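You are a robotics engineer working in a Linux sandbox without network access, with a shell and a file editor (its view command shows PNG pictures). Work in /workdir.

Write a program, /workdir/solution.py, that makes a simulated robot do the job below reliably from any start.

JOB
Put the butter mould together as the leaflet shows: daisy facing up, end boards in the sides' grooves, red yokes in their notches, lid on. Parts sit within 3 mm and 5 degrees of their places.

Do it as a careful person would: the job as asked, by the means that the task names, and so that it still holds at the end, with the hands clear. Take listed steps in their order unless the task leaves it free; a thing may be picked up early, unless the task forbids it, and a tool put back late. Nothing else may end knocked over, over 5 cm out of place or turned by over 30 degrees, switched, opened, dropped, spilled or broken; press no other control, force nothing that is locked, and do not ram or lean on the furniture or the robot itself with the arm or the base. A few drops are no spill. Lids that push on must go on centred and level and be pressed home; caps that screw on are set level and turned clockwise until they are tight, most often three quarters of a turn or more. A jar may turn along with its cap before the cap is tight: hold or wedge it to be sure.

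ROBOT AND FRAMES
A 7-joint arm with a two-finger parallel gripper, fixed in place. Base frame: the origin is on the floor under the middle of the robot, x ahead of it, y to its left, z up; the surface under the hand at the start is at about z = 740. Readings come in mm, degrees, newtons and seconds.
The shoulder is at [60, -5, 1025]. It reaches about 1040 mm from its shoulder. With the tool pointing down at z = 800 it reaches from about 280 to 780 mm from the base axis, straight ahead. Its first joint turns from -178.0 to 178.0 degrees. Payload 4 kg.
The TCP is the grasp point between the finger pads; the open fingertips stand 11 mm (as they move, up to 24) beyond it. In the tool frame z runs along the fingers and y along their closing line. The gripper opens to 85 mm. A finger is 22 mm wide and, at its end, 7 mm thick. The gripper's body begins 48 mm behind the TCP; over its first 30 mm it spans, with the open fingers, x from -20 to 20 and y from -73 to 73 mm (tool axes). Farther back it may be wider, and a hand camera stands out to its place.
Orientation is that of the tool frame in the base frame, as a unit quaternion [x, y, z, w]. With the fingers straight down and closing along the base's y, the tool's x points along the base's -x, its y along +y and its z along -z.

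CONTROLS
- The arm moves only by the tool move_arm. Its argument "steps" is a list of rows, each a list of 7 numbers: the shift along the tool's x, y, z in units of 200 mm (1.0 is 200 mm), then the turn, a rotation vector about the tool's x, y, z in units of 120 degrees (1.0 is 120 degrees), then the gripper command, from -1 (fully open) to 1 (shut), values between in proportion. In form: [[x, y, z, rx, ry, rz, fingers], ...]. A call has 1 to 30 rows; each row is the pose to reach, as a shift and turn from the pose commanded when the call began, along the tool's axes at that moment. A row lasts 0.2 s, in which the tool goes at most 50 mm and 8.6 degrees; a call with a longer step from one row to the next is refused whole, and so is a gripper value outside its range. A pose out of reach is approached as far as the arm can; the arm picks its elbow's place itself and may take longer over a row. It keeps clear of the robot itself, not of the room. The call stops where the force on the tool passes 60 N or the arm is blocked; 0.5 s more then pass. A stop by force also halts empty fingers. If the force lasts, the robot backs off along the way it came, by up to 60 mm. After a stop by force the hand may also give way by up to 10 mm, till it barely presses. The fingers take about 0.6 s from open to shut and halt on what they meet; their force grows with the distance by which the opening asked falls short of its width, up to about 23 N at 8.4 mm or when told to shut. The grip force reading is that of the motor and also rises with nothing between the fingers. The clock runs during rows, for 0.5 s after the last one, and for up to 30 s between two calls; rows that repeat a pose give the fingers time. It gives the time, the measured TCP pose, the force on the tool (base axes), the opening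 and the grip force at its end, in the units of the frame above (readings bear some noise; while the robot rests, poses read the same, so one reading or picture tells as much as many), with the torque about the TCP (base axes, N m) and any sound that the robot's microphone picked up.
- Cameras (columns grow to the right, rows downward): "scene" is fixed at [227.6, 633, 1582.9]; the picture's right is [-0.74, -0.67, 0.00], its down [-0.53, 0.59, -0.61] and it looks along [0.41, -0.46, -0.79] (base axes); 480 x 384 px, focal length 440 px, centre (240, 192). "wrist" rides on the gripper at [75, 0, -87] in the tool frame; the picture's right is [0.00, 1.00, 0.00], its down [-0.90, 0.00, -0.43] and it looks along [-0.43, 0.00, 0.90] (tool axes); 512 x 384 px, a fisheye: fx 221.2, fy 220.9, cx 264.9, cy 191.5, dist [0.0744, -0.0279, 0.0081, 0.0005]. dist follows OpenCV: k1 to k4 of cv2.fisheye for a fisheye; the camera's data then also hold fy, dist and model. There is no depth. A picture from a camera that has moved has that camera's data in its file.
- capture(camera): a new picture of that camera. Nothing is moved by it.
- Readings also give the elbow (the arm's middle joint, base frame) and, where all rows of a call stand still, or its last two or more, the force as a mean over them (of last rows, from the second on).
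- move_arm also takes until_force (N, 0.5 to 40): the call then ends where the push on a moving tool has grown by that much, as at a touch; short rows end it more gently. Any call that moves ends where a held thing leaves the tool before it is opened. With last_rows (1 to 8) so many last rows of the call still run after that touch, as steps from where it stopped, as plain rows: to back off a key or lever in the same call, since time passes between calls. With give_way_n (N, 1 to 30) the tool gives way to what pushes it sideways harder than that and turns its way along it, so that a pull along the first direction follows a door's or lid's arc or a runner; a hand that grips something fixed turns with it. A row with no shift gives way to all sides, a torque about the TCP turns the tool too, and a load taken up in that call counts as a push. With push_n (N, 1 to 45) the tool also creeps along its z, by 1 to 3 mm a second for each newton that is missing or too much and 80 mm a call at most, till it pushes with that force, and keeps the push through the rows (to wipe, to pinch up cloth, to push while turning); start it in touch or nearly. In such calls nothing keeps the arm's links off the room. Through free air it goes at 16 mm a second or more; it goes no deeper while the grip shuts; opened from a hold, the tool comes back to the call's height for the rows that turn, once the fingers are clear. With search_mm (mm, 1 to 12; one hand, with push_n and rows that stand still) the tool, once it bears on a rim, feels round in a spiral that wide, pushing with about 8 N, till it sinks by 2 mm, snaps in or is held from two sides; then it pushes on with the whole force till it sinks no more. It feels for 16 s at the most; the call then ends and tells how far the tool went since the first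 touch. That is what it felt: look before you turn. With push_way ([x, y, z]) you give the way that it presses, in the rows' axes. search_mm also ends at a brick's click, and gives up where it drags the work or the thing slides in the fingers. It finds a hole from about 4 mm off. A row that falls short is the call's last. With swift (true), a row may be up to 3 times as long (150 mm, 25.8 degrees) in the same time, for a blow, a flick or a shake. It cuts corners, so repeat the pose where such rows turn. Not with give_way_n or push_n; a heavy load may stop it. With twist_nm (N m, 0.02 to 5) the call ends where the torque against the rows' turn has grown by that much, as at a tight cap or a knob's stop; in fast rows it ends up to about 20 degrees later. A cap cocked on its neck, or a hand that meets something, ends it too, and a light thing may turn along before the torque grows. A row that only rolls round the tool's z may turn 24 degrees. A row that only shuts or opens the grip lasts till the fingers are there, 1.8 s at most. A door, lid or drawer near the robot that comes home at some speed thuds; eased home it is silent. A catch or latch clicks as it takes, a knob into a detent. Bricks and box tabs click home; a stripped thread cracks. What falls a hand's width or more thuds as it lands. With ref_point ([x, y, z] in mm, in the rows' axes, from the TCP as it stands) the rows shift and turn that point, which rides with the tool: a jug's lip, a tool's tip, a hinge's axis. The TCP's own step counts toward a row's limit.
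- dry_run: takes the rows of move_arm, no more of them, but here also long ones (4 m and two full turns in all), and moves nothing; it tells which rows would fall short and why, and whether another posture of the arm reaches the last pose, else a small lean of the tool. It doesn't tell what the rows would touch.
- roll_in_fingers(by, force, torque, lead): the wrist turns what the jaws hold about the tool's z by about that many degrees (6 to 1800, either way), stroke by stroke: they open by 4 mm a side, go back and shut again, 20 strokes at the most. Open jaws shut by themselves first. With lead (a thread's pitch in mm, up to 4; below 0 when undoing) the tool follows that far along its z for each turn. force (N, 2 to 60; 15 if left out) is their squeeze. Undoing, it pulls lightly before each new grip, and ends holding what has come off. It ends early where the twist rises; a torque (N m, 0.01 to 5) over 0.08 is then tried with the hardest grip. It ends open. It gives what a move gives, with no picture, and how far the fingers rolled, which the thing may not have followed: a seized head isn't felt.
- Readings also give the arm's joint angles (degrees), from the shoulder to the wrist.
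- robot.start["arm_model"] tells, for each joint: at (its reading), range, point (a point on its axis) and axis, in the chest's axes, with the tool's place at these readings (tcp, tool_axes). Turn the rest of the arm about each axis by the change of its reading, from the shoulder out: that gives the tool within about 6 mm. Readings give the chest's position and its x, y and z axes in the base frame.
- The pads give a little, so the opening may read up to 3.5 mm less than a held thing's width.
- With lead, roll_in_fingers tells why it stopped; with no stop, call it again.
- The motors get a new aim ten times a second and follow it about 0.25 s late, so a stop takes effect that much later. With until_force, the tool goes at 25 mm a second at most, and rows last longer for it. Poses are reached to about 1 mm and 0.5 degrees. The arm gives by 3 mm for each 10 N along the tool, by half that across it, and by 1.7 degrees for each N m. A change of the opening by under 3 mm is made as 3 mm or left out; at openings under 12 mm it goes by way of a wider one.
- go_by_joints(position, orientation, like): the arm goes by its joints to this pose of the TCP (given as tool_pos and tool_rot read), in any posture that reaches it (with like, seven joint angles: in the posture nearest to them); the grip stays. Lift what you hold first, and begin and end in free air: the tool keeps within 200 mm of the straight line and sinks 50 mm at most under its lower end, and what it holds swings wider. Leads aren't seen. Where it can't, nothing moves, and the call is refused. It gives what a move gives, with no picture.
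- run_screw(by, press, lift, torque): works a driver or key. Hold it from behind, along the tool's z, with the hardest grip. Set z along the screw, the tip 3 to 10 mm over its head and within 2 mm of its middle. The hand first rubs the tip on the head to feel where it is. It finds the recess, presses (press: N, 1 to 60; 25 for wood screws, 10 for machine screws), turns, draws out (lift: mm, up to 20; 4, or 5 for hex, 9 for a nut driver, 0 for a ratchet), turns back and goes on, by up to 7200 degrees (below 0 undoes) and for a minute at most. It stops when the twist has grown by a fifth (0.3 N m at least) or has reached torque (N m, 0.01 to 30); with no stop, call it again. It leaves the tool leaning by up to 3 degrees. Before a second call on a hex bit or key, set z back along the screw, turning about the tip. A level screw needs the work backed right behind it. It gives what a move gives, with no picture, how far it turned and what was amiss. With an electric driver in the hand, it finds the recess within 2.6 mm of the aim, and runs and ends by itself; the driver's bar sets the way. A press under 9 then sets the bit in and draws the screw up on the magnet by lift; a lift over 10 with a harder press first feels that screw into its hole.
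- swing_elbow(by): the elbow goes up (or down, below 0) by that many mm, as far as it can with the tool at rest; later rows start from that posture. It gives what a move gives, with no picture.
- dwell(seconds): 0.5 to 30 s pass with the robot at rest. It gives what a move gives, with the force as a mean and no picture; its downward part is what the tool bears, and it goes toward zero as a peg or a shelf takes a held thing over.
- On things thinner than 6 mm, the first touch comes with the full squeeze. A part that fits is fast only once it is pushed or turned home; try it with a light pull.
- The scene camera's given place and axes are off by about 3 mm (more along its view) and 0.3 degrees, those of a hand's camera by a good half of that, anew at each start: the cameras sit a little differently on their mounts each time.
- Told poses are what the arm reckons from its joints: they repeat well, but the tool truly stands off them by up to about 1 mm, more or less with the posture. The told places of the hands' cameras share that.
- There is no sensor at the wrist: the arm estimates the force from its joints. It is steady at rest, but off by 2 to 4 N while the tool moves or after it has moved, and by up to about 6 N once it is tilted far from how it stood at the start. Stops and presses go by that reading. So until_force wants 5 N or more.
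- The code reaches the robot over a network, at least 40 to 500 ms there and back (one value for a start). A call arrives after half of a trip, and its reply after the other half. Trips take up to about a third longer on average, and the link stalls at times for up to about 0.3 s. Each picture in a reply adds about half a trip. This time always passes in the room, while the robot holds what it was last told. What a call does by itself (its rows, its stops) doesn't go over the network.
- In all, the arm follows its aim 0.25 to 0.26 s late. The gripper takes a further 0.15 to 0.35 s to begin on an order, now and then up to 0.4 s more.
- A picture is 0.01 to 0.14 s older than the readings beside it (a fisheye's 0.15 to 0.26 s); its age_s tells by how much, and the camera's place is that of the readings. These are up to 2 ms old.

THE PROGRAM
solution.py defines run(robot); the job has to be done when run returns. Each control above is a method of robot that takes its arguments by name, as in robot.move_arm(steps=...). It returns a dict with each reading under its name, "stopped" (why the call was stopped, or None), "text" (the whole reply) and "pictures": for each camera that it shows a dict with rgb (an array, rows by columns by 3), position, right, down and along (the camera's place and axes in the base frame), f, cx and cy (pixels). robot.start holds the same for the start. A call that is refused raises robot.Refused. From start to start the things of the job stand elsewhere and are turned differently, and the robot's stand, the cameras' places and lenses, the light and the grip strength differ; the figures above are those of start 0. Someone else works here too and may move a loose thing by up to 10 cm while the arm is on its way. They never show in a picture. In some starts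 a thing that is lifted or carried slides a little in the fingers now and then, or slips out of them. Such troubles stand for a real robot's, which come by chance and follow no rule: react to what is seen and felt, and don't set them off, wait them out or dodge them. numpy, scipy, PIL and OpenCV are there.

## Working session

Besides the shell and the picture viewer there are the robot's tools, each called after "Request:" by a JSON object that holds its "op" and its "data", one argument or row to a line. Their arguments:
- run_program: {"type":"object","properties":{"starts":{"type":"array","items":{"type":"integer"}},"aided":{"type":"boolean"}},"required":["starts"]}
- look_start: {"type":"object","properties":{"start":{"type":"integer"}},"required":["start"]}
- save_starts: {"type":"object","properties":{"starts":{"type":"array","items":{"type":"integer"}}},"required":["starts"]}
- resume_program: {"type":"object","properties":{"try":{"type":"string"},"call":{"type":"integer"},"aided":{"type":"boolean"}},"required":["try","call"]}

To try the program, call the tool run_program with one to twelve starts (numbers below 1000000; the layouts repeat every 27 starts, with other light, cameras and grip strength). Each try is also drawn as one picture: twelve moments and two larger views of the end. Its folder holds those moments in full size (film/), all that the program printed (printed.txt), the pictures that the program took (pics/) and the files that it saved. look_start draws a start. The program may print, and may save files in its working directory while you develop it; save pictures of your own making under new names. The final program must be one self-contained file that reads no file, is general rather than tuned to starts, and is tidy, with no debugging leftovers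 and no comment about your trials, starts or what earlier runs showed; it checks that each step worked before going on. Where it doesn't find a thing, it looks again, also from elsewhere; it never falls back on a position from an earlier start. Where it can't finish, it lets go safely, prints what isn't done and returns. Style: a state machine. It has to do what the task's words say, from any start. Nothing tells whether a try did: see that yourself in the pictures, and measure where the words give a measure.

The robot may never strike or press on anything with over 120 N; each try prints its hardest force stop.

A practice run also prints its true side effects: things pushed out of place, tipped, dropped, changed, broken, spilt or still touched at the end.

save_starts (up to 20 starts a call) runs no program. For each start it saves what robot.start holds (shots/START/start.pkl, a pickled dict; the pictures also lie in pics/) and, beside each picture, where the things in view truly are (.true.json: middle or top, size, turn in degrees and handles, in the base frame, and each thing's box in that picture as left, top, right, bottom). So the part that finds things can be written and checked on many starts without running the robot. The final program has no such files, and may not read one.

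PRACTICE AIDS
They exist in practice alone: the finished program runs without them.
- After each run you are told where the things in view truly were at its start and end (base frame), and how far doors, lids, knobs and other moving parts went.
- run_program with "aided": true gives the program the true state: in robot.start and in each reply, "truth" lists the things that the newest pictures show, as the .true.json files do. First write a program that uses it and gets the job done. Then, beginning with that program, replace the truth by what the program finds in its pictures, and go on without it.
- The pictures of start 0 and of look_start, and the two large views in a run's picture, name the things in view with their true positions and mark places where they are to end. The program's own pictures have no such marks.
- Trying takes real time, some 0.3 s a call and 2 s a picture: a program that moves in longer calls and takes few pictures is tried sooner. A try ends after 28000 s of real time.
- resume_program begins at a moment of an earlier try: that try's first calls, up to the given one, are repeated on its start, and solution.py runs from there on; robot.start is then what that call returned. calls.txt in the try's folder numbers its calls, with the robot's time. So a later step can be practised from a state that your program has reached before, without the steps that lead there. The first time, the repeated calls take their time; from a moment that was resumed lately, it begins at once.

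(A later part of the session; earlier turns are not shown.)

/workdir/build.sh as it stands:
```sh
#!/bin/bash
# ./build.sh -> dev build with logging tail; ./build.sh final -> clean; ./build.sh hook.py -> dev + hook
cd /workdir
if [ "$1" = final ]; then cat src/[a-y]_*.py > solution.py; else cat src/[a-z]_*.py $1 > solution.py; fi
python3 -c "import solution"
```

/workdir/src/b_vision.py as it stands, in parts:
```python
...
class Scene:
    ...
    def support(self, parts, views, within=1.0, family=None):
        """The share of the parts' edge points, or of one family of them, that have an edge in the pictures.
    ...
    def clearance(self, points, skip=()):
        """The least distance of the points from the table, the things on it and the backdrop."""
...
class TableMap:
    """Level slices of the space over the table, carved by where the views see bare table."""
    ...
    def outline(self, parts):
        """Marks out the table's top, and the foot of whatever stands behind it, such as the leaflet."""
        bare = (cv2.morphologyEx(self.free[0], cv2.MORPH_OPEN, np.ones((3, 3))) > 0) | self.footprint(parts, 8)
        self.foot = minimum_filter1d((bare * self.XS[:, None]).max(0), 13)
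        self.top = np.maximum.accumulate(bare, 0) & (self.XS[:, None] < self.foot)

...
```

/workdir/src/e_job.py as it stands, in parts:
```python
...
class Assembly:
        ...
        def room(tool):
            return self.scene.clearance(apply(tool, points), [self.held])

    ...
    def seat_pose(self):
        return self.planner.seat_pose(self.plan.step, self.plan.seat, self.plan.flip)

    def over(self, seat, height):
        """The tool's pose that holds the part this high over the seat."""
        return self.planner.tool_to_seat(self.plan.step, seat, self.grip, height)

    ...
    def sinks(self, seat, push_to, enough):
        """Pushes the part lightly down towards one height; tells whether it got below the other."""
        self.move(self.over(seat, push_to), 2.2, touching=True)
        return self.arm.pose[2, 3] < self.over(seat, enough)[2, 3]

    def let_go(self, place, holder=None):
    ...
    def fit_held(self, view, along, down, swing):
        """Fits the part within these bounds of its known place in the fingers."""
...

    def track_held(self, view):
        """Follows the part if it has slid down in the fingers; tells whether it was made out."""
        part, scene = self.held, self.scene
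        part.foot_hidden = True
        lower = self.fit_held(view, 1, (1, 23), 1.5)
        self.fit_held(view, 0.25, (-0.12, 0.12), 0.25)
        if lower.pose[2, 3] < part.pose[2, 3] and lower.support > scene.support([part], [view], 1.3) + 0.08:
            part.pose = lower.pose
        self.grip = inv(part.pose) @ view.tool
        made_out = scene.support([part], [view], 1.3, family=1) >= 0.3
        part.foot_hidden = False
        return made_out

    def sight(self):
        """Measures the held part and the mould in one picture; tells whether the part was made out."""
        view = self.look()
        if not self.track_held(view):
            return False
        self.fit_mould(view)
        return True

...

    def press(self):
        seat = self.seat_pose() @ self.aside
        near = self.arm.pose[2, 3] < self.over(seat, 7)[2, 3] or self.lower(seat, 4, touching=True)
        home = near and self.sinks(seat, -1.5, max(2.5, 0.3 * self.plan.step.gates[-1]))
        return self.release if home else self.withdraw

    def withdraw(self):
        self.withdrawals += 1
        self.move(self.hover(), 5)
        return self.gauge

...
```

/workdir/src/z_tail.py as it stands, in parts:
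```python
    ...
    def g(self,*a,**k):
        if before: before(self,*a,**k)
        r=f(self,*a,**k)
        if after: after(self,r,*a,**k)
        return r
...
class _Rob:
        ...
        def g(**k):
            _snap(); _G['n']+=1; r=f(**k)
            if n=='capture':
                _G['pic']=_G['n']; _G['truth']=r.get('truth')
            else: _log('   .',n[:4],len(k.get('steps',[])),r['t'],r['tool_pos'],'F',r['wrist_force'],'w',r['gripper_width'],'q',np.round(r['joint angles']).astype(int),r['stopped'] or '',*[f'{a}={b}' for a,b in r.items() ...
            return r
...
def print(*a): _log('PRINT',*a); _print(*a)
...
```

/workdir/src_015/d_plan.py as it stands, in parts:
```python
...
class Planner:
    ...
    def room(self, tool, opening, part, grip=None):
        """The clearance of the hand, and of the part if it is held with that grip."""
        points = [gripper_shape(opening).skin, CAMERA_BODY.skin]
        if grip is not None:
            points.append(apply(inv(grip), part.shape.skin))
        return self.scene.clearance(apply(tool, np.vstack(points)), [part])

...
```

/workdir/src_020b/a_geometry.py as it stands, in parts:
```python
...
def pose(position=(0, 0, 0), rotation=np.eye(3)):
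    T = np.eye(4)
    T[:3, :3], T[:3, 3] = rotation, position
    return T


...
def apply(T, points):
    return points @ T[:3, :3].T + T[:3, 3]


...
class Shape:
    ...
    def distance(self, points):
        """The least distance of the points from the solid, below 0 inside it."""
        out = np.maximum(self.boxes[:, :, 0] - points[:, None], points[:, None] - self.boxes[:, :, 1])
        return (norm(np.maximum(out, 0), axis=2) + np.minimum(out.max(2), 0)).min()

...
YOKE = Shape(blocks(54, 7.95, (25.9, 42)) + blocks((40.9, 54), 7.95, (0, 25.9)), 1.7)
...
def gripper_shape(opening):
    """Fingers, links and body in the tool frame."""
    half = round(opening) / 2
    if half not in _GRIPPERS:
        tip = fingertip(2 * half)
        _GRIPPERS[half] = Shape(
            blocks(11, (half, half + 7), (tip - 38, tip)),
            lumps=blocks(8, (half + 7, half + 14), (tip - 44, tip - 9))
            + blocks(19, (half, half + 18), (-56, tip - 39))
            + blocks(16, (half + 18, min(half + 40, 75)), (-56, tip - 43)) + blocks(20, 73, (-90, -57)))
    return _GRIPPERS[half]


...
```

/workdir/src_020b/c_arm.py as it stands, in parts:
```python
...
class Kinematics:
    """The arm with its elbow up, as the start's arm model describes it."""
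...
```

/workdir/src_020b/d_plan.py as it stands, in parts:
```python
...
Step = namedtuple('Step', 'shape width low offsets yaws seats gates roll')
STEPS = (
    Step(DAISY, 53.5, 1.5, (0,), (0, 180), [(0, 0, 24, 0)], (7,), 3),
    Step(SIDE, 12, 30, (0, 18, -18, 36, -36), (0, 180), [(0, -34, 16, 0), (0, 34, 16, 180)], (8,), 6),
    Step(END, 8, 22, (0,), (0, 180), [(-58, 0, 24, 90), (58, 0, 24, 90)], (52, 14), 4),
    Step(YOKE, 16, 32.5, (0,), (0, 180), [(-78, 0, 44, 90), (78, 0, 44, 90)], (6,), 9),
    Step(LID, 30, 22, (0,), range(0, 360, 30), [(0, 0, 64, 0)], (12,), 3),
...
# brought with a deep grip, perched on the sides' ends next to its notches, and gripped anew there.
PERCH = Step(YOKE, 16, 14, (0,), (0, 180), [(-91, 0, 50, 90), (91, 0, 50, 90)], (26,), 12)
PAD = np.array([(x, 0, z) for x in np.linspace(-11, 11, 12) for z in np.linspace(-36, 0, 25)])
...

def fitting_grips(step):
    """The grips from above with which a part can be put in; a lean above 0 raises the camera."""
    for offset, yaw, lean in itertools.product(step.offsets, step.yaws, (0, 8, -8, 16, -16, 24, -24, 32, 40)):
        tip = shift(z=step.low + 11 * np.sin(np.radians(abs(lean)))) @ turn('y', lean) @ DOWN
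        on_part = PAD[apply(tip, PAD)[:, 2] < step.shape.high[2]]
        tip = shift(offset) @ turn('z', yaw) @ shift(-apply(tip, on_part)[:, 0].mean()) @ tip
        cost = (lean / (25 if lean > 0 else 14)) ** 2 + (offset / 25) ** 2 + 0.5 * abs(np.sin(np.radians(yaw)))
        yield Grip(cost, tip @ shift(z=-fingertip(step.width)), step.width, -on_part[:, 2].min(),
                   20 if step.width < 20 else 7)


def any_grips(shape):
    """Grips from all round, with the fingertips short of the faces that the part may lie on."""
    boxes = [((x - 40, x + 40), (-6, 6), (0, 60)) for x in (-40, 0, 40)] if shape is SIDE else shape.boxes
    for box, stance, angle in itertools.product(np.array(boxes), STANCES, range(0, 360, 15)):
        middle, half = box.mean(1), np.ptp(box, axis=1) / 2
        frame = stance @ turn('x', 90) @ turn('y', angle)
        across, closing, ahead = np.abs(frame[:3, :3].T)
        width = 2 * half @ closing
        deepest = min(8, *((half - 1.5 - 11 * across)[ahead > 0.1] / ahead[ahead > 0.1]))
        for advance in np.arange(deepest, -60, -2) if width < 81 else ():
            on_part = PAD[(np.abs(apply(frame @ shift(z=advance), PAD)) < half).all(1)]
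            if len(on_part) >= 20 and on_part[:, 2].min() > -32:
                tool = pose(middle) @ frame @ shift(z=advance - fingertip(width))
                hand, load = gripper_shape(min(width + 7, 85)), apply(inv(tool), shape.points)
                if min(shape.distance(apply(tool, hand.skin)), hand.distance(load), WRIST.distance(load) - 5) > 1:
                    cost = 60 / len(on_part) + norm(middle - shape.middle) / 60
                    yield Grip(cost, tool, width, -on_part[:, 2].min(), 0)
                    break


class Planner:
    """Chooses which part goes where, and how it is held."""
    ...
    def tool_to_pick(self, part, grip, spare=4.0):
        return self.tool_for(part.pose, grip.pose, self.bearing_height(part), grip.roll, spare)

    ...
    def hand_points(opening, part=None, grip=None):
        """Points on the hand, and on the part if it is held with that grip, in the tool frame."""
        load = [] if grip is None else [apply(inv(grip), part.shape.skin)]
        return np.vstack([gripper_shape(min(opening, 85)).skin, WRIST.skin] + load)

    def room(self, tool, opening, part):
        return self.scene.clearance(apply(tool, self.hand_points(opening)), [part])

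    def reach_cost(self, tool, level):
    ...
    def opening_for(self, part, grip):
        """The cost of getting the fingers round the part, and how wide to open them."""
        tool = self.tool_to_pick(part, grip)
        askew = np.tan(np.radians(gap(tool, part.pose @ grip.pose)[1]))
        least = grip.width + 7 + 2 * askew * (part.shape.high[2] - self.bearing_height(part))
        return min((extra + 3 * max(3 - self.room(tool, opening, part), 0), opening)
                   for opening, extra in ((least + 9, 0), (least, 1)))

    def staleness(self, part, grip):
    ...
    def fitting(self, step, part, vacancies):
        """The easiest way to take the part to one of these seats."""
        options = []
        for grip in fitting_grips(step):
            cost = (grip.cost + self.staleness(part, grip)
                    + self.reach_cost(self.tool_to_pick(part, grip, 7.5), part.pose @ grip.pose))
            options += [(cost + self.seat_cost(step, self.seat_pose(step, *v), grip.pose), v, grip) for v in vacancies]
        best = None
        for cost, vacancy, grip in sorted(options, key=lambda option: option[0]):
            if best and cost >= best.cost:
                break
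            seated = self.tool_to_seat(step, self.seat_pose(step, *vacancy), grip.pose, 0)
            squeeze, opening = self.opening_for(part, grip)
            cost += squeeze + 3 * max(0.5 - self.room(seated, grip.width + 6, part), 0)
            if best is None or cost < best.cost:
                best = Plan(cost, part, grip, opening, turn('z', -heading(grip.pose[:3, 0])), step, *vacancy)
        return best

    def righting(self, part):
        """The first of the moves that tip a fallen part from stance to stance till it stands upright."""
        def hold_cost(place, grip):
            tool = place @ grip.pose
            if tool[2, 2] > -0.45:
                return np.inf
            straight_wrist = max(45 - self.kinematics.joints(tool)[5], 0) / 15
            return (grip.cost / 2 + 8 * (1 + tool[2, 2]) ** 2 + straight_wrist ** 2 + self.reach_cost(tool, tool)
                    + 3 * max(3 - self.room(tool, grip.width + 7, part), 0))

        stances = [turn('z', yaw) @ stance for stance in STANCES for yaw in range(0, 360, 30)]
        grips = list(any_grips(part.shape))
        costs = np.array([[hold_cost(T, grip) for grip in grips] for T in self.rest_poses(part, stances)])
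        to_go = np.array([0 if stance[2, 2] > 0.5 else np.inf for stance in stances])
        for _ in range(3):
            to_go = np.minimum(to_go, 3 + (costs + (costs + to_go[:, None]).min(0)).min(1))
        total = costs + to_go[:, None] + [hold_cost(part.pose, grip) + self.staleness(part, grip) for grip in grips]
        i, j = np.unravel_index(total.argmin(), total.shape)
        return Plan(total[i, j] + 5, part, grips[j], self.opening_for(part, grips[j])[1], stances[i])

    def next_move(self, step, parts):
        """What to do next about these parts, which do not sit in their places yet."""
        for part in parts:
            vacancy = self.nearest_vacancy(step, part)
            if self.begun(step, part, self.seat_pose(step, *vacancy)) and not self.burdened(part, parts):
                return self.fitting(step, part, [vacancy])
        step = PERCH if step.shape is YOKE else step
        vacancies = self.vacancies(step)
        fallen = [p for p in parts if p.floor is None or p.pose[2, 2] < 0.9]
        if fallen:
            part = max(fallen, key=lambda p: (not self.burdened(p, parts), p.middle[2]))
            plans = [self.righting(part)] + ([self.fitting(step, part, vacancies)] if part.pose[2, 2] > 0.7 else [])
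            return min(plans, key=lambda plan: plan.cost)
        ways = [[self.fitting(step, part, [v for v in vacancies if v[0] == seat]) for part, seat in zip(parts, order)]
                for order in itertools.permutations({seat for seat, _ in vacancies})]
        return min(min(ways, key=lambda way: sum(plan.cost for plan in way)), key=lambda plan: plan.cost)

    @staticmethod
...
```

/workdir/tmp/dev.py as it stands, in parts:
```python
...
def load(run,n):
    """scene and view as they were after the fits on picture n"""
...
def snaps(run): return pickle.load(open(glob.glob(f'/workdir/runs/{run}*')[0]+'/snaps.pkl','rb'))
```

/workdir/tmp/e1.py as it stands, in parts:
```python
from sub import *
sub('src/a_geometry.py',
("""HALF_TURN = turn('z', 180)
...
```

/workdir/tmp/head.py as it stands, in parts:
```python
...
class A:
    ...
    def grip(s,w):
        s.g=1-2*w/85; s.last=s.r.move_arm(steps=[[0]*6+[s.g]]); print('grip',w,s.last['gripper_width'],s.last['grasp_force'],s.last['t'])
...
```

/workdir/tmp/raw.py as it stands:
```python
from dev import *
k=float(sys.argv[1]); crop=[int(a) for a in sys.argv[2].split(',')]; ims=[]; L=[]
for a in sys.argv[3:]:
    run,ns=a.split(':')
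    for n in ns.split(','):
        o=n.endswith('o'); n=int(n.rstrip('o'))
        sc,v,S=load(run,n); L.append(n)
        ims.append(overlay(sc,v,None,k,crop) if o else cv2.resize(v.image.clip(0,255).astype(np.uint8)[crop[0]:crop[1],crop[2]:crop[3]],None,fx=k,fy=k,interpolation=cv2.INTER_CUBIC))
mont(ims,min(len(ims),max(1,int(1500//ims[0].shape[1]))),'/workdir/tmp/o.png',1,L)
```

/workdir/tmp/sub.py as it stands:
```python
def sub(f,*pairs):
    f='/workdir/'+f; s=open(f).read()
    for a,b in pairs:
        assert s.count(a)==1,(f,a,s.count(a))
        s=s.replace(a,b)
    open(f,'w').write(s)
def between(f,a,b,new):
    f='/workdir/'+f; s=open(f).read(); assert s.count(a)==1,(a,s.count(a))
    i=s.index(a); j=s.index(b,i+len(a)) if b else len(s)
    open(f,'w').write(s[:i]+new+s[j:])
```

```bash
cd /workdir/tmp && cat > e.py <<'E'
from sub import *
sub('src/d_plan.py',
('''        return self.scene.clearance(apply(tool, self.hand_points(opening)), [part])
''','''        """The least distance of the hand from everything but the part."""
        edges = [apply(inv(tool) @ p.pose, p.shape.points) for p in self.scene.known
                 if p is not part and p.shape.distance(apply(inv(p.pose), tool[None, :3, 3])) < 90]
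        return min([self.scene.clearance(apply(tool, self.hand_points(opening)), [part])]
                   + [gripper_shape(opening).distance(points) for points in edges])

    def cramp(self, tool, opening, part, wanted=3.0):
        """A cost for having less room than wanted."""
        lacking = max(wanted - self.room(tool, opening, part), 0)
        return lacking * (2 + lacking)
'''),
("gripper_shape(min(opening, 85)).skin","gripper_shape(opening).skin"),
("gripper_shape(min(width + 7, 85))","gripper_shape(width + 7)"),
('''        return min((extra + 3 * max(3 - self.room(tool, opening, part), 0), opening)
                   for opening, extra in ((least + 9, 0), (least, 1)))
''','''        return min((self.cramp(tool, opening, part) + (opening == least), opening) for opening in (least + 9, least))
'''),
("3 * max(0.5 - self.room(seated, grip.width + 6, part), 0)","self.cramp(seated, grip.width + 6, part, 0.5)"),
("3 * max(3 - self.room(tool, grip.width + 7, part), 0))","self.cramp(tool, grip.width + 7, part))"),
("PERCH = Step(YOKE, 16, 14, (0,),","PERCH = Step(YOKE, 16, 14, (0, 12, -12),"),
('''        return min(min(ways, key=lambda way: sum(plan.cost for plan in way)), key=lambda plan: plan.cost)
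''','''        best = cheapest(min(ways, key=lambda way: sum(plan.cost for plan in way)))
        hemmed_in = self.opening_for(best.part, best.grip)[0] > 4
        return cheapest([best, self.righting(best.part)]) if hemmed_in else best
'''),
('''            plans = [self.righting(part)] + ([self.fitting(step, part, vacancies)] if part.pose[2, 2] > 0.7 else [])
            return min(plans, key=lambda plan: plan.cost)
''','''            direct = [self.fitting(step, part, vacancies)] if part.pose[2, 2] > 0.7 else []
            return cheapest(direct + [self.righting(part)])
'''),
('''def fitting_grips(step):''','''def cheapest(plans):
    return min(plans, key=lambda plan: plan.cost)


def fitting_grips(step):'''),
("that tip a fallen part from stance to stance till it stands upright.","that tip a part from stance to stance till it stands upright and free."),
)
sub('src/a_geometry.py',("    half = round(opening) / 2\n","    half = round(min(opening, 85)) / 2\n"))
between('src/e_job.py','    def track_held(self, view):','    def sight(self):','''    def track_held(self, view):
        """Follows the part if it has slid down in the fingers; tells whether it was made out.

        A grip that has been gauged over bare table is trusted more than what shows against the mould.
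        """
        part, scene, gauged = self.held, self.scene, self.withdrawals > 0
        part.foot_hidden = True
        lower = self.fit_held(view, 1, (1, 23), 1.5)
        self.fit_held(view, 0.25, (-0.12, 0.12), 0.25)
        slid = lower.pose[2, 3] < part.pose[2, 3] and lower.support > scene.support([part], [view], 1.3) + 0.08
        if slid and not gauged:
            part.pose = lower.pose
        self.grip = inv(part.pose) @ view.tool
        made_out = gauged or scene.support([part], [view], 2.0, family=1) >= 0.3
        part.foot_hidden = False
        return made_out

''')
between('src/e_job.py','    def press(self):','    def withdraw(self):','''    def press(self):
        """Pushes the part home. If it seemed to have slid, it also has to be felt to bear on its seat."""
        seat = self.seat_pose() @ self.aside
        near = self.below(seat, 7) or self.lower(seat, 4, touching=True)
        slid = self.grip[2, 3] - self.plan.grip.pose[2, 3] > 3
        home = near and self.sinks(seat, -2.5 if slid else -1.5, max(2.5, 0.3 * self.plan.step.gates[-1]))
        return self.release if home and not (slid and self.below(seat, -1.8)) else self.withdraw

''')
sub('src/e_job.py',('''        return self.arm.pose[2, 3] < self.over(seat, enough)[2, 3]
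''','''        return self.below(seat, enough)

    def below(self, seat, height):
        return self.arm.pose[2, 3] < self.over(seat, height)[2, 3]
'''))
E
python3 e.py; cat > t7.py <<'E'
from dev import *
import time
st=pickle.load(open(glob.glob('/workdir/shots/*/start.pkl')[0],'rb'))
for a in sys.argv[1:]:
    run,ns=a.split(':')
    for n in ns.split(',') if ns else [n for n,S in snaps(run).items() if S['state']=='pick']:
        sc,v,S=load(run,int(n)); sc.table=TableMap([load(run,k)[1] for k in sorted(snaps(run))[:10]]) if 'tb' not in dir() or tb[0]!=run else tb[1]; tb=run,sc.table; sc.table.outline(sc.known)
        pl=Planner(sc,Kinematics(st)); part=sc.parts[S['plan'][0]]; step=[s for s in STEPS if s.shape is part.shape][0]
        t=time.time(); p=pl.next_move(step,[q for q in sc.parts if q.shape is part.shape and q.seat is None]); g=p.grip.pose
        print(run,n,p.part.name,round(p.cost,1),p.step and p.step.seats[p.seat],g[:3,3],g[:3,2],'open',round(p.opening),'room',round(pl.room(pl.tool_to_pick(p.part,p.grip),p.opening,p.part),1),'same',np.allclose(g,S['plan'][3]),round(time.time()-t,1))
E
python3 t7.py 022_start12: 022_start15:
```

```text
022_start12 33 daisy plate 0.0 (0, 0, 24, 0) [ 0.   -0.   21.73] [-0.  0. -1.] open 70 room 8.3 same False 0.0
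022_start12 52 side 1.6 (0, 34, 16, 180) [ 4.57  0.   56.52] [-0.53  0.   -0.85] open 28 room 4.6 same True 0.5
022_start12 71 side 2.3 (0, -34, 16, 0) [ 2.47 -0.   56.48] [-0.28  0.   -0.96] open 28 room 21.5 same False 0.1
022_start12 90 end board 0.0 (-58, 0, 24, 90) [ 0.   -0.   46.38] [-0.  0. -1.] open 24 room 13.4 same True 0.5
022_start12 113 end board 0.0 (58, 0, 24, 90) [ 0.   -0.   46.38] [-0.  0. -1.] open 24 room 13.4 same True 0.2
022_start12 136 yoke 0.0 (-91, 0, 50, 90) [-0.    0.   38.34] [ 0.  0. -1.] open 32 room 17.1 same True 0.6
022_start12 156 yoke 0.0 (-78, 0, 44, 90) [-0.    0.   56.84] [ 0.  0. -1.] open 32 room 10.4 same True 0.0
022_start12 175 yoke 2.2 (91, 0, 50, 90) [-16.     0.    40.71] [ 0.41 -0.   -0.91] open 23 room 4.2 same False 0.8
022_start12 204 yoke 2.2 (91, 0, 50, 90) [-16.     0.    40.71] [ 0.41 -0.   -0.91] open 23 room 3.3 same False 0.8
022_start12 233 yoke 2.2 (91, 0, 50, 90) [-16.     0.    40.71] [ 0.41 -0.   -0.91] open 23 room 3.1 same False 0.8
022_start12 253 yoke 0.0 (78, 0, 44, 90) [ 0.   -0.   56.84] [-0.  0. -1.] open 32 room 10.4 same True 0.0
022_start12 268 lid 0.1 (0, 0, 64, 0) [-1.35  0.   46.88] [ 0.14 -0.   -0.99] open 46 room 26.3 same True 0.2
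022_start15 33 daisy plate 0.0 (0, 0, 24, 0) [-0.    0.   21.73] [ 0.  0. -1.] open 70 room 7.8 same False 0.0
022_start15 52 side 0.6 (0, -34, 16, 0) [ 0.  -0.  54.4] [-0.  0. -1.] open 28 room 13.7 same True 0.5
022_start15 71 side 9.9 (0, 34, 16, 180) [ 3.66  0.   56.76] [-0.41  0.   -0.91] open 38 room 21.8 same True 0.1
022_start15 91 end board 0.0 (-58, 0, 24, 90) [ 0.   -0.   46.38] [-0.  0. -1.] open 24 room 13.9 same True 0.2
022_start15 115 end board 1.4 (58, 0, 24, 90) [ 3.84  0.   48.75] [-0.41  0.   -0.91] open 24 room 13.7 same True 0.1
022_start15 139 yoke 0.0 (-91, 0, 50, 90) [ 0.   -0.   38.34] [-0.  0. -1.] open 32 room 17.1 same True 0.5
022_start15 159 yoke 0.0 (-78, 0, 44, 90) [ 0.   -0.   56.84] [-0.  0. -1.] open 32 room 10.6 same True 0.1
022_start15 178 yoke 9.5 (91, 0, 50, 90) [-16.     0.    40.71] [ 0.41 -0.   -0.91] open 32 room 17.2 same False 0.1
022_start15 198 yoke 5.9 (78, 0, 44, 90) [-8.04  0.   58.22] [ 0.64 -0.   -0.77] open 32 room 11.5 same True 0.1
022_start15 213 lid 0.1 (0, 0, 64, 0) [ 1.35  0.   46.88] [-0.14  0.   -0.99] open 46 room 25.9 same True 0.2
```

```bash
cd /workdir && ./build.sh
```

```text
(no output)
```

Request:
{"op": "run_program", "data": {
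  "starts": [6,12,16,17,18,19,20,21,23,26],
  "aided": true
}}

```text
start 6: the program ran to its end; ended at 515 s after 231 calls; force stops 0; side effects: none; picture: runs/023_start6/film.png
truly, at the start (base frame, mm): mould base middle [615.0, 23.0, 756.0], turned -116.0 degrees; daisy plate middle [393.0, -132.0, 747.0], turned 142.0 degrees; grooved side middle [700.0, 315.0, 776.0], turned -99.0 degrees; end board middle [604.0, -159.0, 771.0], turned -118.0 degrees; locking yoke middle [436.0, 272.0, 761.0], turned 169.0 degrees; grooved side middle [759.0, 306.0, 776.0], turned -99.0 degrees; end board middle [653.0, -185.0, 771.0], turned -118.0 degrees; locking yoke middle [479.0, 134.0, 761.0], turned 69.0 degrees; mould lid middle [675.0, -334.0, 764.0], turned 101.0 degrees
truly, at the end (base frame, mm): mould base middle [615.0, 23.0, 756.0], turned -116.0 degrees; grooved side middle [645.0, 9.0, 786.0], turned 64.0 degrees; locking yoke middle [648.0, 94.0, 805.0], turned 154.0 degrees; grooved side middle [585.0, 38.0, 786.0], turned -116.0 degrees; end board middle [591.0, -29.0, 789.0], turned 154.0 degrees; locking yoke middle [581.0, -47.0, 805.0], turned -26.0 degrees; mould lid middle [616.0, 24.0, 828.0], turned -116.0 degrees; narrow drying stand middle [629.0, -172.0, 748.0], turned -118.0 degrees
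The butter mould is assembled.

start 12: the program ran to its end; ended at 419 s after 241 calls; force stops 0; side effects: none; picture: runs/023_start12/film.png
truly, at the start (base frame, mm): mould base middle [612.0, 132.0, 756.0], turned 154.0 degrees; daisy plate middle [466.0, -86.0, 747.0], turned -97.0 degrees; grooved side middle [705.0, 448.0, 776.0], turned -109.0 degrees; end board middle [637.0, -18.0, 771.0], turned -123.0 degrees; locking yoke middle [555.0, 459.0, 761.0], turned -74.0 degrees; grooved side middle [762.0, 428.0, 776.0], turned -109.0 degrees; end board middle [683.0, -48.0, 771.0], turned -123.0 degrees; locking yoke middle [565.0, 266.0, 761.0], turned 176.0 degrees; mould lid middle [727.0, -266.0, 764.0], turned 109.0 degrees; narrow drying stand middle [660.0, -33.0, 748.0], turned -123.0 degrees
truly, at the end (base frame, mm): mould base middle [612.0, 132.0, 756.0], turned 154.0 degrees; grooved side middle [597.0, 102.0, 786.0], turned -27.0 degrees; locking yoke middle [682.0, 97.0, 805.0], turned -116.0 degrees; grooved side middle [627.0, 163.0, 786.0], turned 154.0 degrees; end board middle [561.0, 158.0, 789.0], turned -116.0 degrees; locking yoke middle [542.0, 167.0, 805.0], turned -116.0 degrees; mould lid middle [612.0, 133.0, 828.0], turned 154.0 degrees; narrow drying stand middle [660.0, -33.0, 748.0], turned -123.0 degrees
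The butter mould is assembled.

start 16: the program ran to its end; ended at 576 s after 296 calls; force stops 0; side effects: none; picture: runs/023_start16/film.png
truly, at the start (base frame, mm): mould base middle [730.0, 173.0, 756.0], turned 132.0 degrees; daisy plate middle [567.0, -26.0, 747.0], turned 59.0 degrees; grooved side middle [680.0, 427.0, 776.0], turned -78.0 degrees; end board middle [729.0, -68.0, 771.0], turned -58.0 degrees; locking yoke middle [549.0, 147.0, 761.0], turned -70.0 degrees; grooved side middle [739.0, 440.0, 776.0], turned -78.0 degrees; end board middle [776.0, -39.0, 771.0], turned -58.0 degrees; locking yoke middle [456.0, 315.0, 761.0], turned -27.0 degrees; mould lid middle [707.0, -285.0, 764.0], turned 99.0 degrees
truly, at the end (base frame, mm): mould base middle [729.0, 172.0, 756.0], turned 131.0 degrees; grooved side middle [705.0, 149.0, 786.0], turned -49.0 degrees; locking yoke middle [782.0, 114.0, 805.0], turned -139.0 degrees; grooved side middle [755.0, 194.0, 786.0], turned 131.0 degrees; locking yoke middle [679.0, 230.0, 805.0], turned 41.0 degrees; mould lid middle [730.0, 172.0, 828.0], turned 131.0 degrees; narrow drying stand middle [753.0, -54.0, 748.0], turned -58.0 degrees
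carry: the yoke has slipped out of the fingers
The butter mould is assembled.

start 17: the program ran to its end; ended at 378 s after 226 calls; force stops 0; side effects: none; picture: runs/023_start17/film.png
truly, at the start (base frame, mm): mould base middle [483.0, 254.0, 756.0], turned -179.0 degrees; daisy plate middle [456.0, -101.0, 747.0], turned -97.0 degrees; grooved side middle [628.0, 414.0, 776.0], turned -76.0 degrees; end board middle [696.0, -59.0, 771.0], turned -91.0 degrees; locking yoke middle [526.0, 402.0, 761.0], turned 122.0 degrees; grooved side middle [686.0, 429.0, 776.0], turned -76.0 degrees; end board middle [751.0, -59.0, 771.0], turned -91.0 degrees; locking yoke middle [424.0, 425.0, 761.0], turned 120.0 degrees; mould lid middle [604.0, 60.0, 764.0], turned -169.0 degrees
truly, at the end (base frame, mm): mould base middle [483.0, 254.0, 756.0], turned -179.0 degrees; grooved side middle [483.0, 220.0, 786.0], turned 1.0 degrees; end board middle [425.0, 254.0, 789.0], turned -90.0 degrees; locking yoke middle [405.0, 253.0, 805.0], turned -90.0 degrees; grooved side middle [483.0, 288.0, 786.0], turned -179.0 degrees; locking yoke middle [562.0, 255.0, 805.0], turned 90.0 degrees; mould lid middle [484.0, 255.0, 828.0], turned -179.0 degrees; narrow drying stand middle [723.0, -59.0, 748.0], turned -91.0 degrees
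The butter mould is assembled.

start 18: the program ran to its end; ended at 460 s after 234 calls; force stops 0; side effects: none; picture: runs/023_start18/film.png
truly, at the start (base frame, mm): mould base middle [467.0, 55.0, 756.0], turned 173.0 degrees; daisy plate middle [500.0, -150.0, 747.0], turned 27.0 degrees; grooved side middle [618.0, 333.0, 776.0], turned -100.0 degrees; end board middle [721.0, -128.0, 771.0], turned -67.0 degrees; locking yoke middle [511.0, 231.0, 761.0], turned 5.0 degrees; grooved side middle [677.0, 324.0, 776.0], turned -100.0 degrees; end board middle [771.0, -107.0, 771.0], turned -67.0 degrees; locking yoke middle [474.0, 359.0, 761.0], turned -55.0 degrees; mould lid middle [717.0, 22.0, 764.0], turned -42.0 degrees; wide drying stand middle [647.0, 328.0, 748.0], turned -100.0 degrees
truly, at the end (base frame, mm): mould base middle [467.0, 55.0, 756.0], turned 173.0 degrees; grooved side middle [472.0, 89.0, 786.0], turned 173.0 degrees; end board middle [411.0, 63.0, 789.0], turned 83.0 degrees; locking yoke middle [545.0, 46.0, 805.0], turned -97.0 degrees; grooved side middle [464.0, 22.0, 786.0], turned -7.0 degrees; locking yoke middle [390.0, 65.0, 805.0], turned 83.0 degrees; mould lid middle [468.0, 56.0, 828.0], turned -7.0 degrees; narrow drying stand middle [746.0, -118.0, 748.0], turned -67.0 degrees
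The butter mould is assembled.

start 19: the program ran to its end; ended at 396 s after 231 calls; force stops 0; side effects: none; picture: runs/023_start19/film.png
truly, at the start (base frame, mm): mould base middle [645.0, 180.0, 756.0], turned 28.0 degrees; daisy plate middle [407.0, 5.0, 747.0], turned 29.0 degrees; grooved side middle [605.0, 519.0, 776.0], turned -105.0 degrees; end board middle [709.0, -30.0, 771.0], turned -51.0 degrees; locking yoke middle [419.0, 164.0, 761.0], turned 94.0 degrees; grooved side middle [663.0, 503.0, 776.0], turned -105.0 degrees; end board middle [752.0, 4.0, 771.0], turned -51.0 degrees; locking yoke middle [474.0, 400.0, 761.0], turned 25.0 degrees; mould lid middle [706.0, -200.0, 764.0], turned -66.0 degrees; narrow drying stand middle [730.0, -13.0, 748.0], turned -51.0 degrees
truly, at the end (base frame, mm): mould base middle [645.0, 180.0, 756.0], turned 28.0 degrees; grooved side middle [630.0, 210.0, 786.0], turned -152.0 degrees; end board middle [595.0, 153.0, 789.0], turned -63.0 degrees; locking yoke middle [715.0, 216.0, 805.0], turned -62.0 degrees; grooved side middle [662.0, 150.0, 786.0], turned 28.0 degrees; locking yoke middle [577.0, 144.0, 805.0], turned -62.0 degrees; mould lid middle [646.0, 180.0, 828.0], turned 28.0 degrees; narrow drying stand middle [730.0, -13.0, 748.0], turned -51.0 degrees
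The butter mould is assembled.

start 20: the program ran to its end; ended at 519 s after 294 calls; force stops 0; side effects: none; picture: runs/023_start20/film.png
truly, at the start (base frame, mm): mould base middle [698.0, 185.0, 756.0], turned -167.0 degrees; daisy plate middle [474.0, 204.0, 747.0], turned -85.0 degrees; grooved side middle [689.0, 414.0, 776.0], turned -91.0 degrees; end board middle [699.0, 5.0, 771.0], turned -94.0 degrees; locking yoke middle [492.0, 333.0, 761.0], turned 115.0 degrees; grooved side middle [749.0, 413.0, 776.0], turned -91.0 degrees; end board middle [754.0, 1.0, 771.0], turned -94.0 degrees; locking yoke middle [538.0, 469.0, 761.0], turned 47.0 degrees; mould lid middle [449.0, -94.0, 764.0], turned 25.0 degrees; narrow drying stand middle [727.0, 3.0, 748.0], turned -94.0 degrees
truly, at the end (base frame, mm): mould base middle [699.0, 185.0, 756.0], turned -167.0 degrees; grooved side middle [706.0, 152.0, 786.0], turned 13.0 degrees; locking yoke middle [774.0, 203.0, 805.0], turned 102.0 degrees; grooved side middle [691.0, 218.0, 786.0], turned -167.0 degrees; end board middle [642.0, 172.0, 789.0], turned -78.0 degrees; locking yoke middle [623.0, 167.0, 805.0], turned 103.0 degrees; mould lid middle [699.0, 185.0, 828.0], turned 13.0 degrees; narrow drying stand middle [727.0, 3.0, 748.0], turned -94.0 degrees
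pick: the yoke is not where it was
The butter mould is assembled.

start 21: the program ran to its end; ended at 623 s after 340 calls; force stops 0; side effects: none; picture: runs/023_start21/film.png
truly, at the start (base frame, mm): mould base middle [712.0, 38.0, 756.0], turned 130.0 degrees; daisy plate middle [457.0, 115.0, 747.0], turned 14.0 degrees; grooved side middle [626.0, 335.0, 776.0], turned -89.0 degrees; end board middle [639.0, -164.0, 771.0], turned -99.0 degrees; locking yoke middle [432.0, 350.0, 761.0], turned 173.0 degrees; grooved side middle [686.0, 336.0, 776.0], turned -89.0 degrees; end board middle [693.0, -173.0, 771.0], turned -99.0 degrees; locking yoke middle [508.0, 227.0, 761.0], turned 156.0 degrees; mould lid middle [763.0, -383.0, 764.0], turned 152.0 degrees
truly, at the end (base frame, mm): mould base middle [712.0, 38.0, 756.0], turned 130.0 degrees; grooved side middle [686.0, 17.0, 786.0], turned -50.0 degrees; end board middle [675.0, 82.0, 789.0], turned 40.0 degrees; locking yoke middle [661.0, 98.0, 805.0], turned -140.0 degrees; grooved side middle [738.0, 60.0, 786.0], turned 130.0 degrees; locking yoke middle [762.0, -21.0, 805.0], turned -140.0 degrees; mould lid middle [713.0, 38.0, 828.0], turned 130.0 degrees; narrow drying stand middle [665.0, -169.0, 748.0], turned -99.0 degrees
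carry: the side has slipped out of the fingers
carry: the yoke has slipped out of the fingers
pick: the lid is not where it was
The butter mould is assembled.

start 23: the program ran to its end; ended at 400 s after 231 calls; force stops 0; side effects: none; picture: runs/023_start23/film.png
truly, at the start (base frame, mm): mould base middle [609.0, 173.0, 756.0], turned 76.0 degrees; daisy plate middle [478.0, -57.0, 747.0], turned -153.0 degrees; grooved side middle [678.0, 422.0, 776.0], turned -91.0 degrees; end board middle [656.0, -99.0, 771.0], turned -125.0 degrees; locking yoke middle [440.0, 307.0, 761.0], turned -65.0 degrees; grooved side middle [738.0, 421.0, 776.0], turned -91.0 degrees; end board middle [701.0, -130.0, 771.0], turned -125.0 degrees; locking yoke middle [546.0, 340.0, 761.0], turned -165.0 degrees; mould lid middle [697.0, -287.0, 764.0], turned 105.0 degrees
truly, at the end (base frame, mm): mould base middle [609.0, 173.0, 756.0], turned 76.0 degrees; grooved side middle [641.0, 165.0, 786.0], turned 76.0 degrees; end board middle [623.0, 229.0, 789.0], turned 167.0 degrees; locking yoke middle [591.0, 96.0, 805.0], turned -14.0 degrees; grooved side middle [576.0, 181.0, 786.0], turned -104.0 degrees; end board middle [594.0, 116.0, 789.0], turned -14.0 degrees; locking yoke middle [627.0, 248.0, 805.0], turned 166.0 degrees; mould lid middle [609.0, 173.0, 828.0], turned -104.0 degrees; narrow drying stand middle [679.0, -115.0, 748.0], turned -125.0 degrees
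The butter mould is assembled.

start 26: the program ran to its end; ended at 487 s after 268 calls; force stops 0; side effects: none; picture: runs/023_start26/film.png
truly, at the start (base frame, mm): mould base middle [713.0, 127.0, 756.0], turned -116.0 degrees; daisy plate middle [544.0, 88.0, 747.0], turned -120.0 degrees; grooved side middle [732.0, 419.0, 776.0], turned -103.0 degrees; end board middle [563.0, -73.0, 771.0], turned -76.0 degrees; locking yoke middle [526.0, 307.0, 761.0], turned 47.0 degrees; grooved side middle [791.0, 405.0, 776.0], turned -103.0 degrees; end board middle [616.0, -60.0, 771.0], turned -76.0 degrees; locking yoke middle [586.0, 454.0, 761.0], turned -8.0 degrees; mould lid middle [580.0, -234.0, 764.0], turned 61.0 degrees; narrow drying stand middle [589.0, -67.0, 748.0], turned -76.0 degrees
truly, at the end (base frame, mm): mould base middle [713.0, 127.0, 756.0], turned -116.0 degrees; grooved side middle [743.0, 112.0, 786.0], turned 64.0 degrees; end board middle [688.0, 75.0, 789.0], turned 154.0 degrees; locking yoke middle [679.0, 57.0, 805.0], turned -27.0 degrees; grooved side middle [683.0, 142.0, 786.0], turned -116.0 degrees; locking yoke middle [747.0, 197.0, 805.0], turned -26.0 degrees; mould lid middle [713.0, 127.0, 828.0], turned -117.0 degrees; narrow drying stand middle [589.0, -67.0, 748.0], turned -76.0 degrees
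carry: the side has slipped out of the fingers
The butter mould is assembled.
```

```bash
cd /workdir && cp -r src src_023 && ./ev 023 | cut -c1-400
```

```text
023_start12 yoke:miss2.5@163 yoke:miss2.5@167 yokeP:slid1.3@185 yoke:miss2.5@206 yoke:miss2.5@210 "OK"@241 worst 1.0
023_start16 daisy:slid9.3@38 side:c13@68 "carry: the yoke has slipped out of the fingers"@177 HUNT yoke True 0.92 yoke:miss2.5@239 yoke:miss2.5@243 yoke:miss-1.5@248 withdraw@248 yoke:slid1.3@253 yoke:miss2.5@258 yoke:miss2.5@262 yoke:miss2.5@266 "OK"@296 worst 1.3
023_start17 "OK"@226 worst 1.0
023_start18 yoke:slid1.6@164 yoke:miss2.5@166 yokeP:slid2.7@185 "OK"@234 worst 0.9
023_start19 yoke:miss2.5@165 "OK"@231 worst 1.1
023_start20 yokeP:c12@169 yoke:c18@190 "pick: the yoke is not where it was"@193 yoke:c19@218 yoke:miss2.5@228 yoke:miss2.5@232 yoke:miss2.5@236 yoke:miss2.5@240 yoke:miss2.5@244 yoke:miss2.5@248 yoke:miss2.5@252 yoke:miss2.5@256 yoke:miss2.5@260 yoke:miss2.5@264 "OK"@294 worst 1.5
023_start21 "carry: the side has slipped out of the fingers"@76 HUNT side True 0.9 side:slid3.2@119 end:slid5.8@164 "carry: the yoke has slipped out of the fingers"@186 HUNT yoke True 0.83 yoke:miss2.5@248 "pick: the lid is not where it was"@295 "OK"@340 worst 1.0
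023_start23 yoke:miss2.5@200 "OK"@231 worst 1.3
023_start26 side:c14@67 "carry: the side has slipped out of the fingers"@75 HUNT side True 0.87 "OK"@268 worst 1.1
023_start6 side:slid2.1@59 yoke:miss2.5@165 "OK"@231 worst 1.1
```

View /workdir/runs/023_start21/film.png

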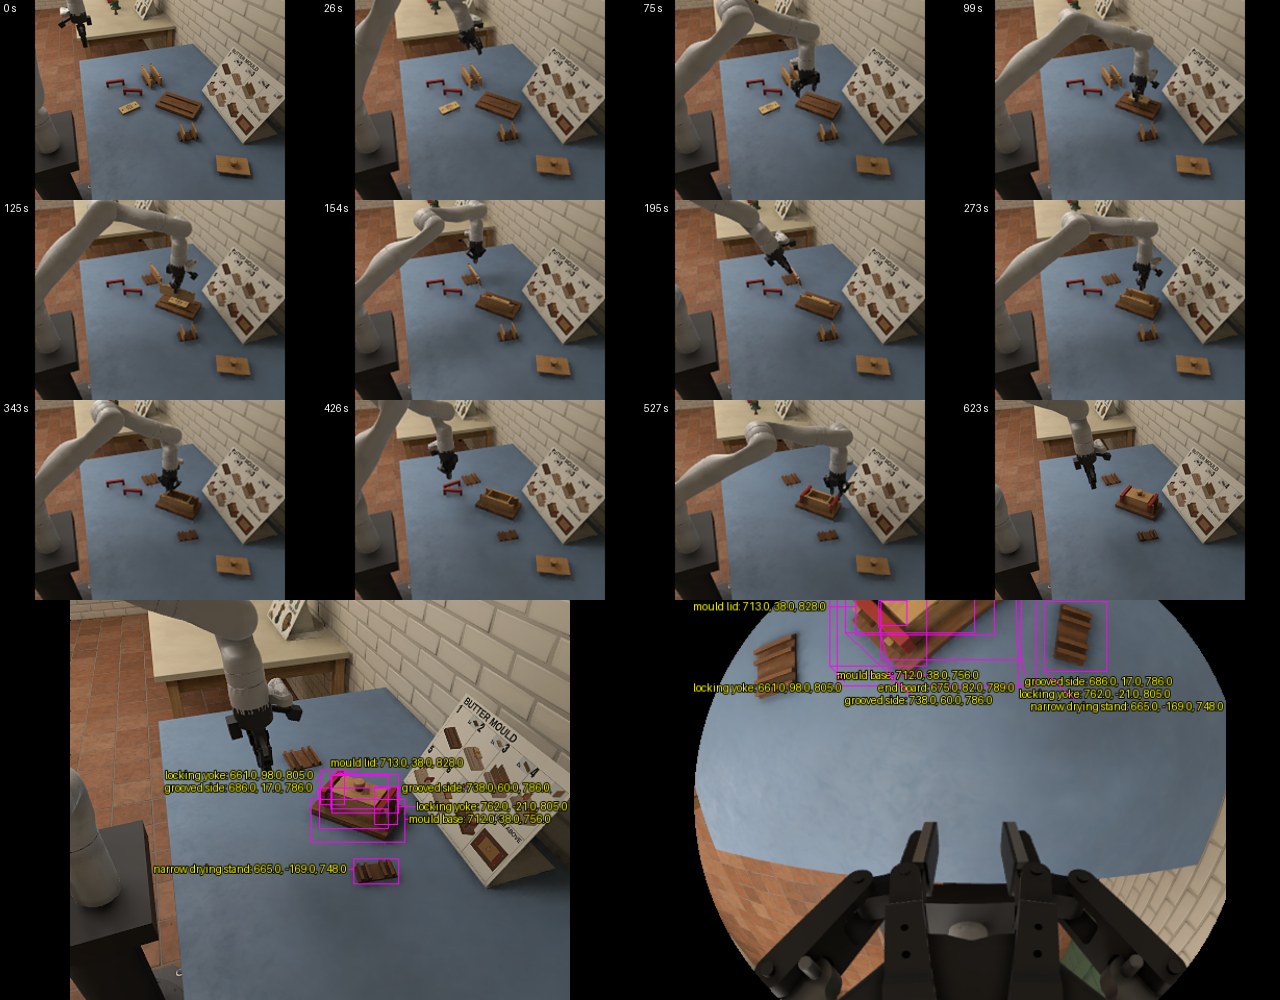

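```bash
cd /workdir; ./lg 023_start20 169 275 | grep -v 'STATE\|rest base\|belied\|rest .* stand\|rest lid' | cut -c1-130; 
```

```text
169 MISFIT yoke [0.3 0.5] [-0.1 -0.1 0.5 -0.2 0. 0.2] ERR [0.2 0.1 0.7] tilt 0 est 0.3
169 PLAN yoke [492.2 334.1 761.1] (91, 0, 50, 90) cost 11.57 lean 8 x 1 open 32.0 roll 0.0 6.53 j7 90 90
173 rest yoke 1 1.0 [492.3 333.4 740.5] -64.58
179 held True [-0.1 0.2 -0.1 0. -0. -0.1] ERR [-0.1 1. 1.1] tilt 7 est 7.4
179 sight True [-0.5 4.3 42.2 7.4 0.1 0.1]
182 held True [-0.1 0.3 -0.2 0. -0.1 -0.1] ERR [-0.4 0.6 1.4] tilt 7 est 6.8
182 sight True [ 0.4 3.3 30.2 6.8 -0.1 0.2]
184 SINK 22.5 True [ 0. 2.8 22.4 6.1 0.1 -0.2] F [1.1, -0.1, -0.4]
186 SINK -1.5 True [-0.4 2.9 1.5 5.8 0.1 -0.1] F [-1.6, -0.9, 2.7]
190 MISFIT yoke [0.5 0.6] [-0. 0.1 0.5 -0. -0.1 -0.4] ERR [0.2 0.4 0.4] tilt 0 est 0.1
190 PLAN yoke [787.5 205.9 811.4] (78, 0, 44, 90) cost 18.36 lean 16 x 4 open 35.38 roll 6.04 3.73 j7 94 93
193 rest yoke 1 0.43 [786.7 205.6 790.6] -77.78
193 PRINT pick: the yoke is not where it was
218 PLAN yoke [787.3 205.9 812.3] (78, 0, 44, 90) cost 19.11 lean 8 x 2 open 35.58 roll 6.39 4.0 j7 91 90
221 rest yoke 1 0.68 [787.5 206. 790.7] -78.6
226 held True [-0. 0.2 -0. 0. -0. -0.3] ERR [-0.1 1.5 1.1] tilt 2 est 6.4
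226 sight True [-0.7 16.7 10.2 6.3 0.2 0.2]
228 SINK 2.5 False [-0.3 2. 6.9 3.7 0. -0.2] F [0.0, -1.2, 3.9]
230 held True [-0. 0.1 -0. 0.1 -0. -0.5] ERR [-0.8 1.6 0.8] tilt 1 est 3.6
230 sight True [-1.1 1.5 8.5 3.5 -0.2 0.1]
232 SINK 2.5 False [ 0.1 1.4 6.6 3.6 -0.2 0.1] F [-0.5, -1.1, 4.4]
234 held True [-0. 0.3 -0.1 0.1 -0.1 -0.6] ERR [-0.3 1.6 0.6] tilt 1 est 3.6
234 sight True [ 0.5 1.3 9.7 3.6 -0.4 0.3]
236 SINK 2.5 False [-1.1 2.1 6.9 3.6 -0.1 -0.3] F [-0.3, -1.1, 3.6]
238 held True [-0.1 0.1 -0.1 0.1 -0.1 -0.4] ERR [-0.6 1.3 0.2] tilt 0 est 3.5
238 sight True [-0.8 1.5 8.7 3.3 0. -0.8]
240 SINK 2.5 False [0.5 2.2 6.5 3.8 0.1 0. ] F [0.6, 1.4, 5.1]
242 held True [-0.1 0.4 -0.1 0.1 -0.2 -0.6] ERR [-0.4 1.1 0.9] tilt 0 est 3.6
242 sight True [0.6 1.9 9.6 3.5 0.1 0. ]
244 SINK 2.5 False [-0. 0.2 6.8 3.3 0. 0.1] F [1.3, -1.9, 4.7]
246 held True [-0.1 0.2 -0.2 0.1 -0.2 -0.4] ERR [-0.4 1.9 0.8] tilt 0 est 3.3
246 sight True [ 0.1 -0.3 9.4 3.2 -0. -0.2]
248 SINK 2.5 False [-0.6 2.6 6.4 3.8 -0.2 -0.2] F [0.4, -0.8, 4.1]
250 held True [-0.2 0.2 -0.2 0.1 -0.3 -0.4] ERR [-1. 1.4 0.7] tilt 0 est 3.8
250 sight True [-0.7 2.7 9.7 3.8 0. -0.3]
252 SINK 2.5 False [0.9 1.2 6.9 3.8 0.2 0.1] F [0.2, -0.4, 4.7]
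254 held True [-0.2 0.2 -0.2 0.1 -0.3 -0.4] ERR [-0.1 1.2 1.2] tilt 1 est 3.8
254 sight True [1. 1.1 8.9 3.7 0.1 0.2]
256 SINK 2.5 False [-1.2 1.2 6.7 3.8 -0. 0.2] F [-0.5, -0.1, 3.8]
258 held True [-0.2 0.2 -0.3 0.1 -0.3 -0.4] ERR [-0.5 1.2 1.3] tilt 1 est 3.8
258 sight True [-1.5 0.6 9.2 3.7 0.1 0.2]
260 SINK 2.5 False [ 0.6 3.7 6.1 4.1 -0. 0.2] F [-0.7, -1.4, 3.7]
262 held True [-0.2 0.3 -0.2 0.1 -0.3 -0.5] ERR [0.1 1.3 1.3] tilt 2 est 3.9
262 sight True [ 0.9 3. 9. 3.9 -0.2 0. ]
264 SINK 2.5 False [ 1.1 0.3 6.8 3.7 -0.3 -0. ] F [-0.8, -1.0, 5.3]
266 held True [-0.2 0.4 -0.2 0.1 -0.3 -0.5] ERR [-0.2 1.5 1. ] tilt 2 est 3.5
266 sight True [ 0.6 -0.1 9. 3.5 -0. 0. ]
268 SINK 2.5 True [-1.3 2.7 1.9 4. 0.2 0.1] F [0.1, -1.0, -0.6]
269 SINK -1.5 True [-0.5 3.1 1.2 4.1 -0.3 -0. ] F [0.0, -1.5, 2.0]
273 MISFIT yoke [1.4 1.5] [-1.1 -0.2 1.2 0. -0.3 -0.3] ERR [-0.6 0.3 1.5] tilt 0 est 0.2
273 PLAN lid [449.5 -94. 764.1] (0, 0, 64, 0) cost 0.0 lean 0 x 0 open 46.0 roll 0.0 0.0 j7 39 -3
```

```bash
cd /workdir/tmp; python3 raw.py 3 90,250,185,345 023_start20:193o,226,226o 023_start12:161,161o 023_start16:256o
```

```text
(no output)
```

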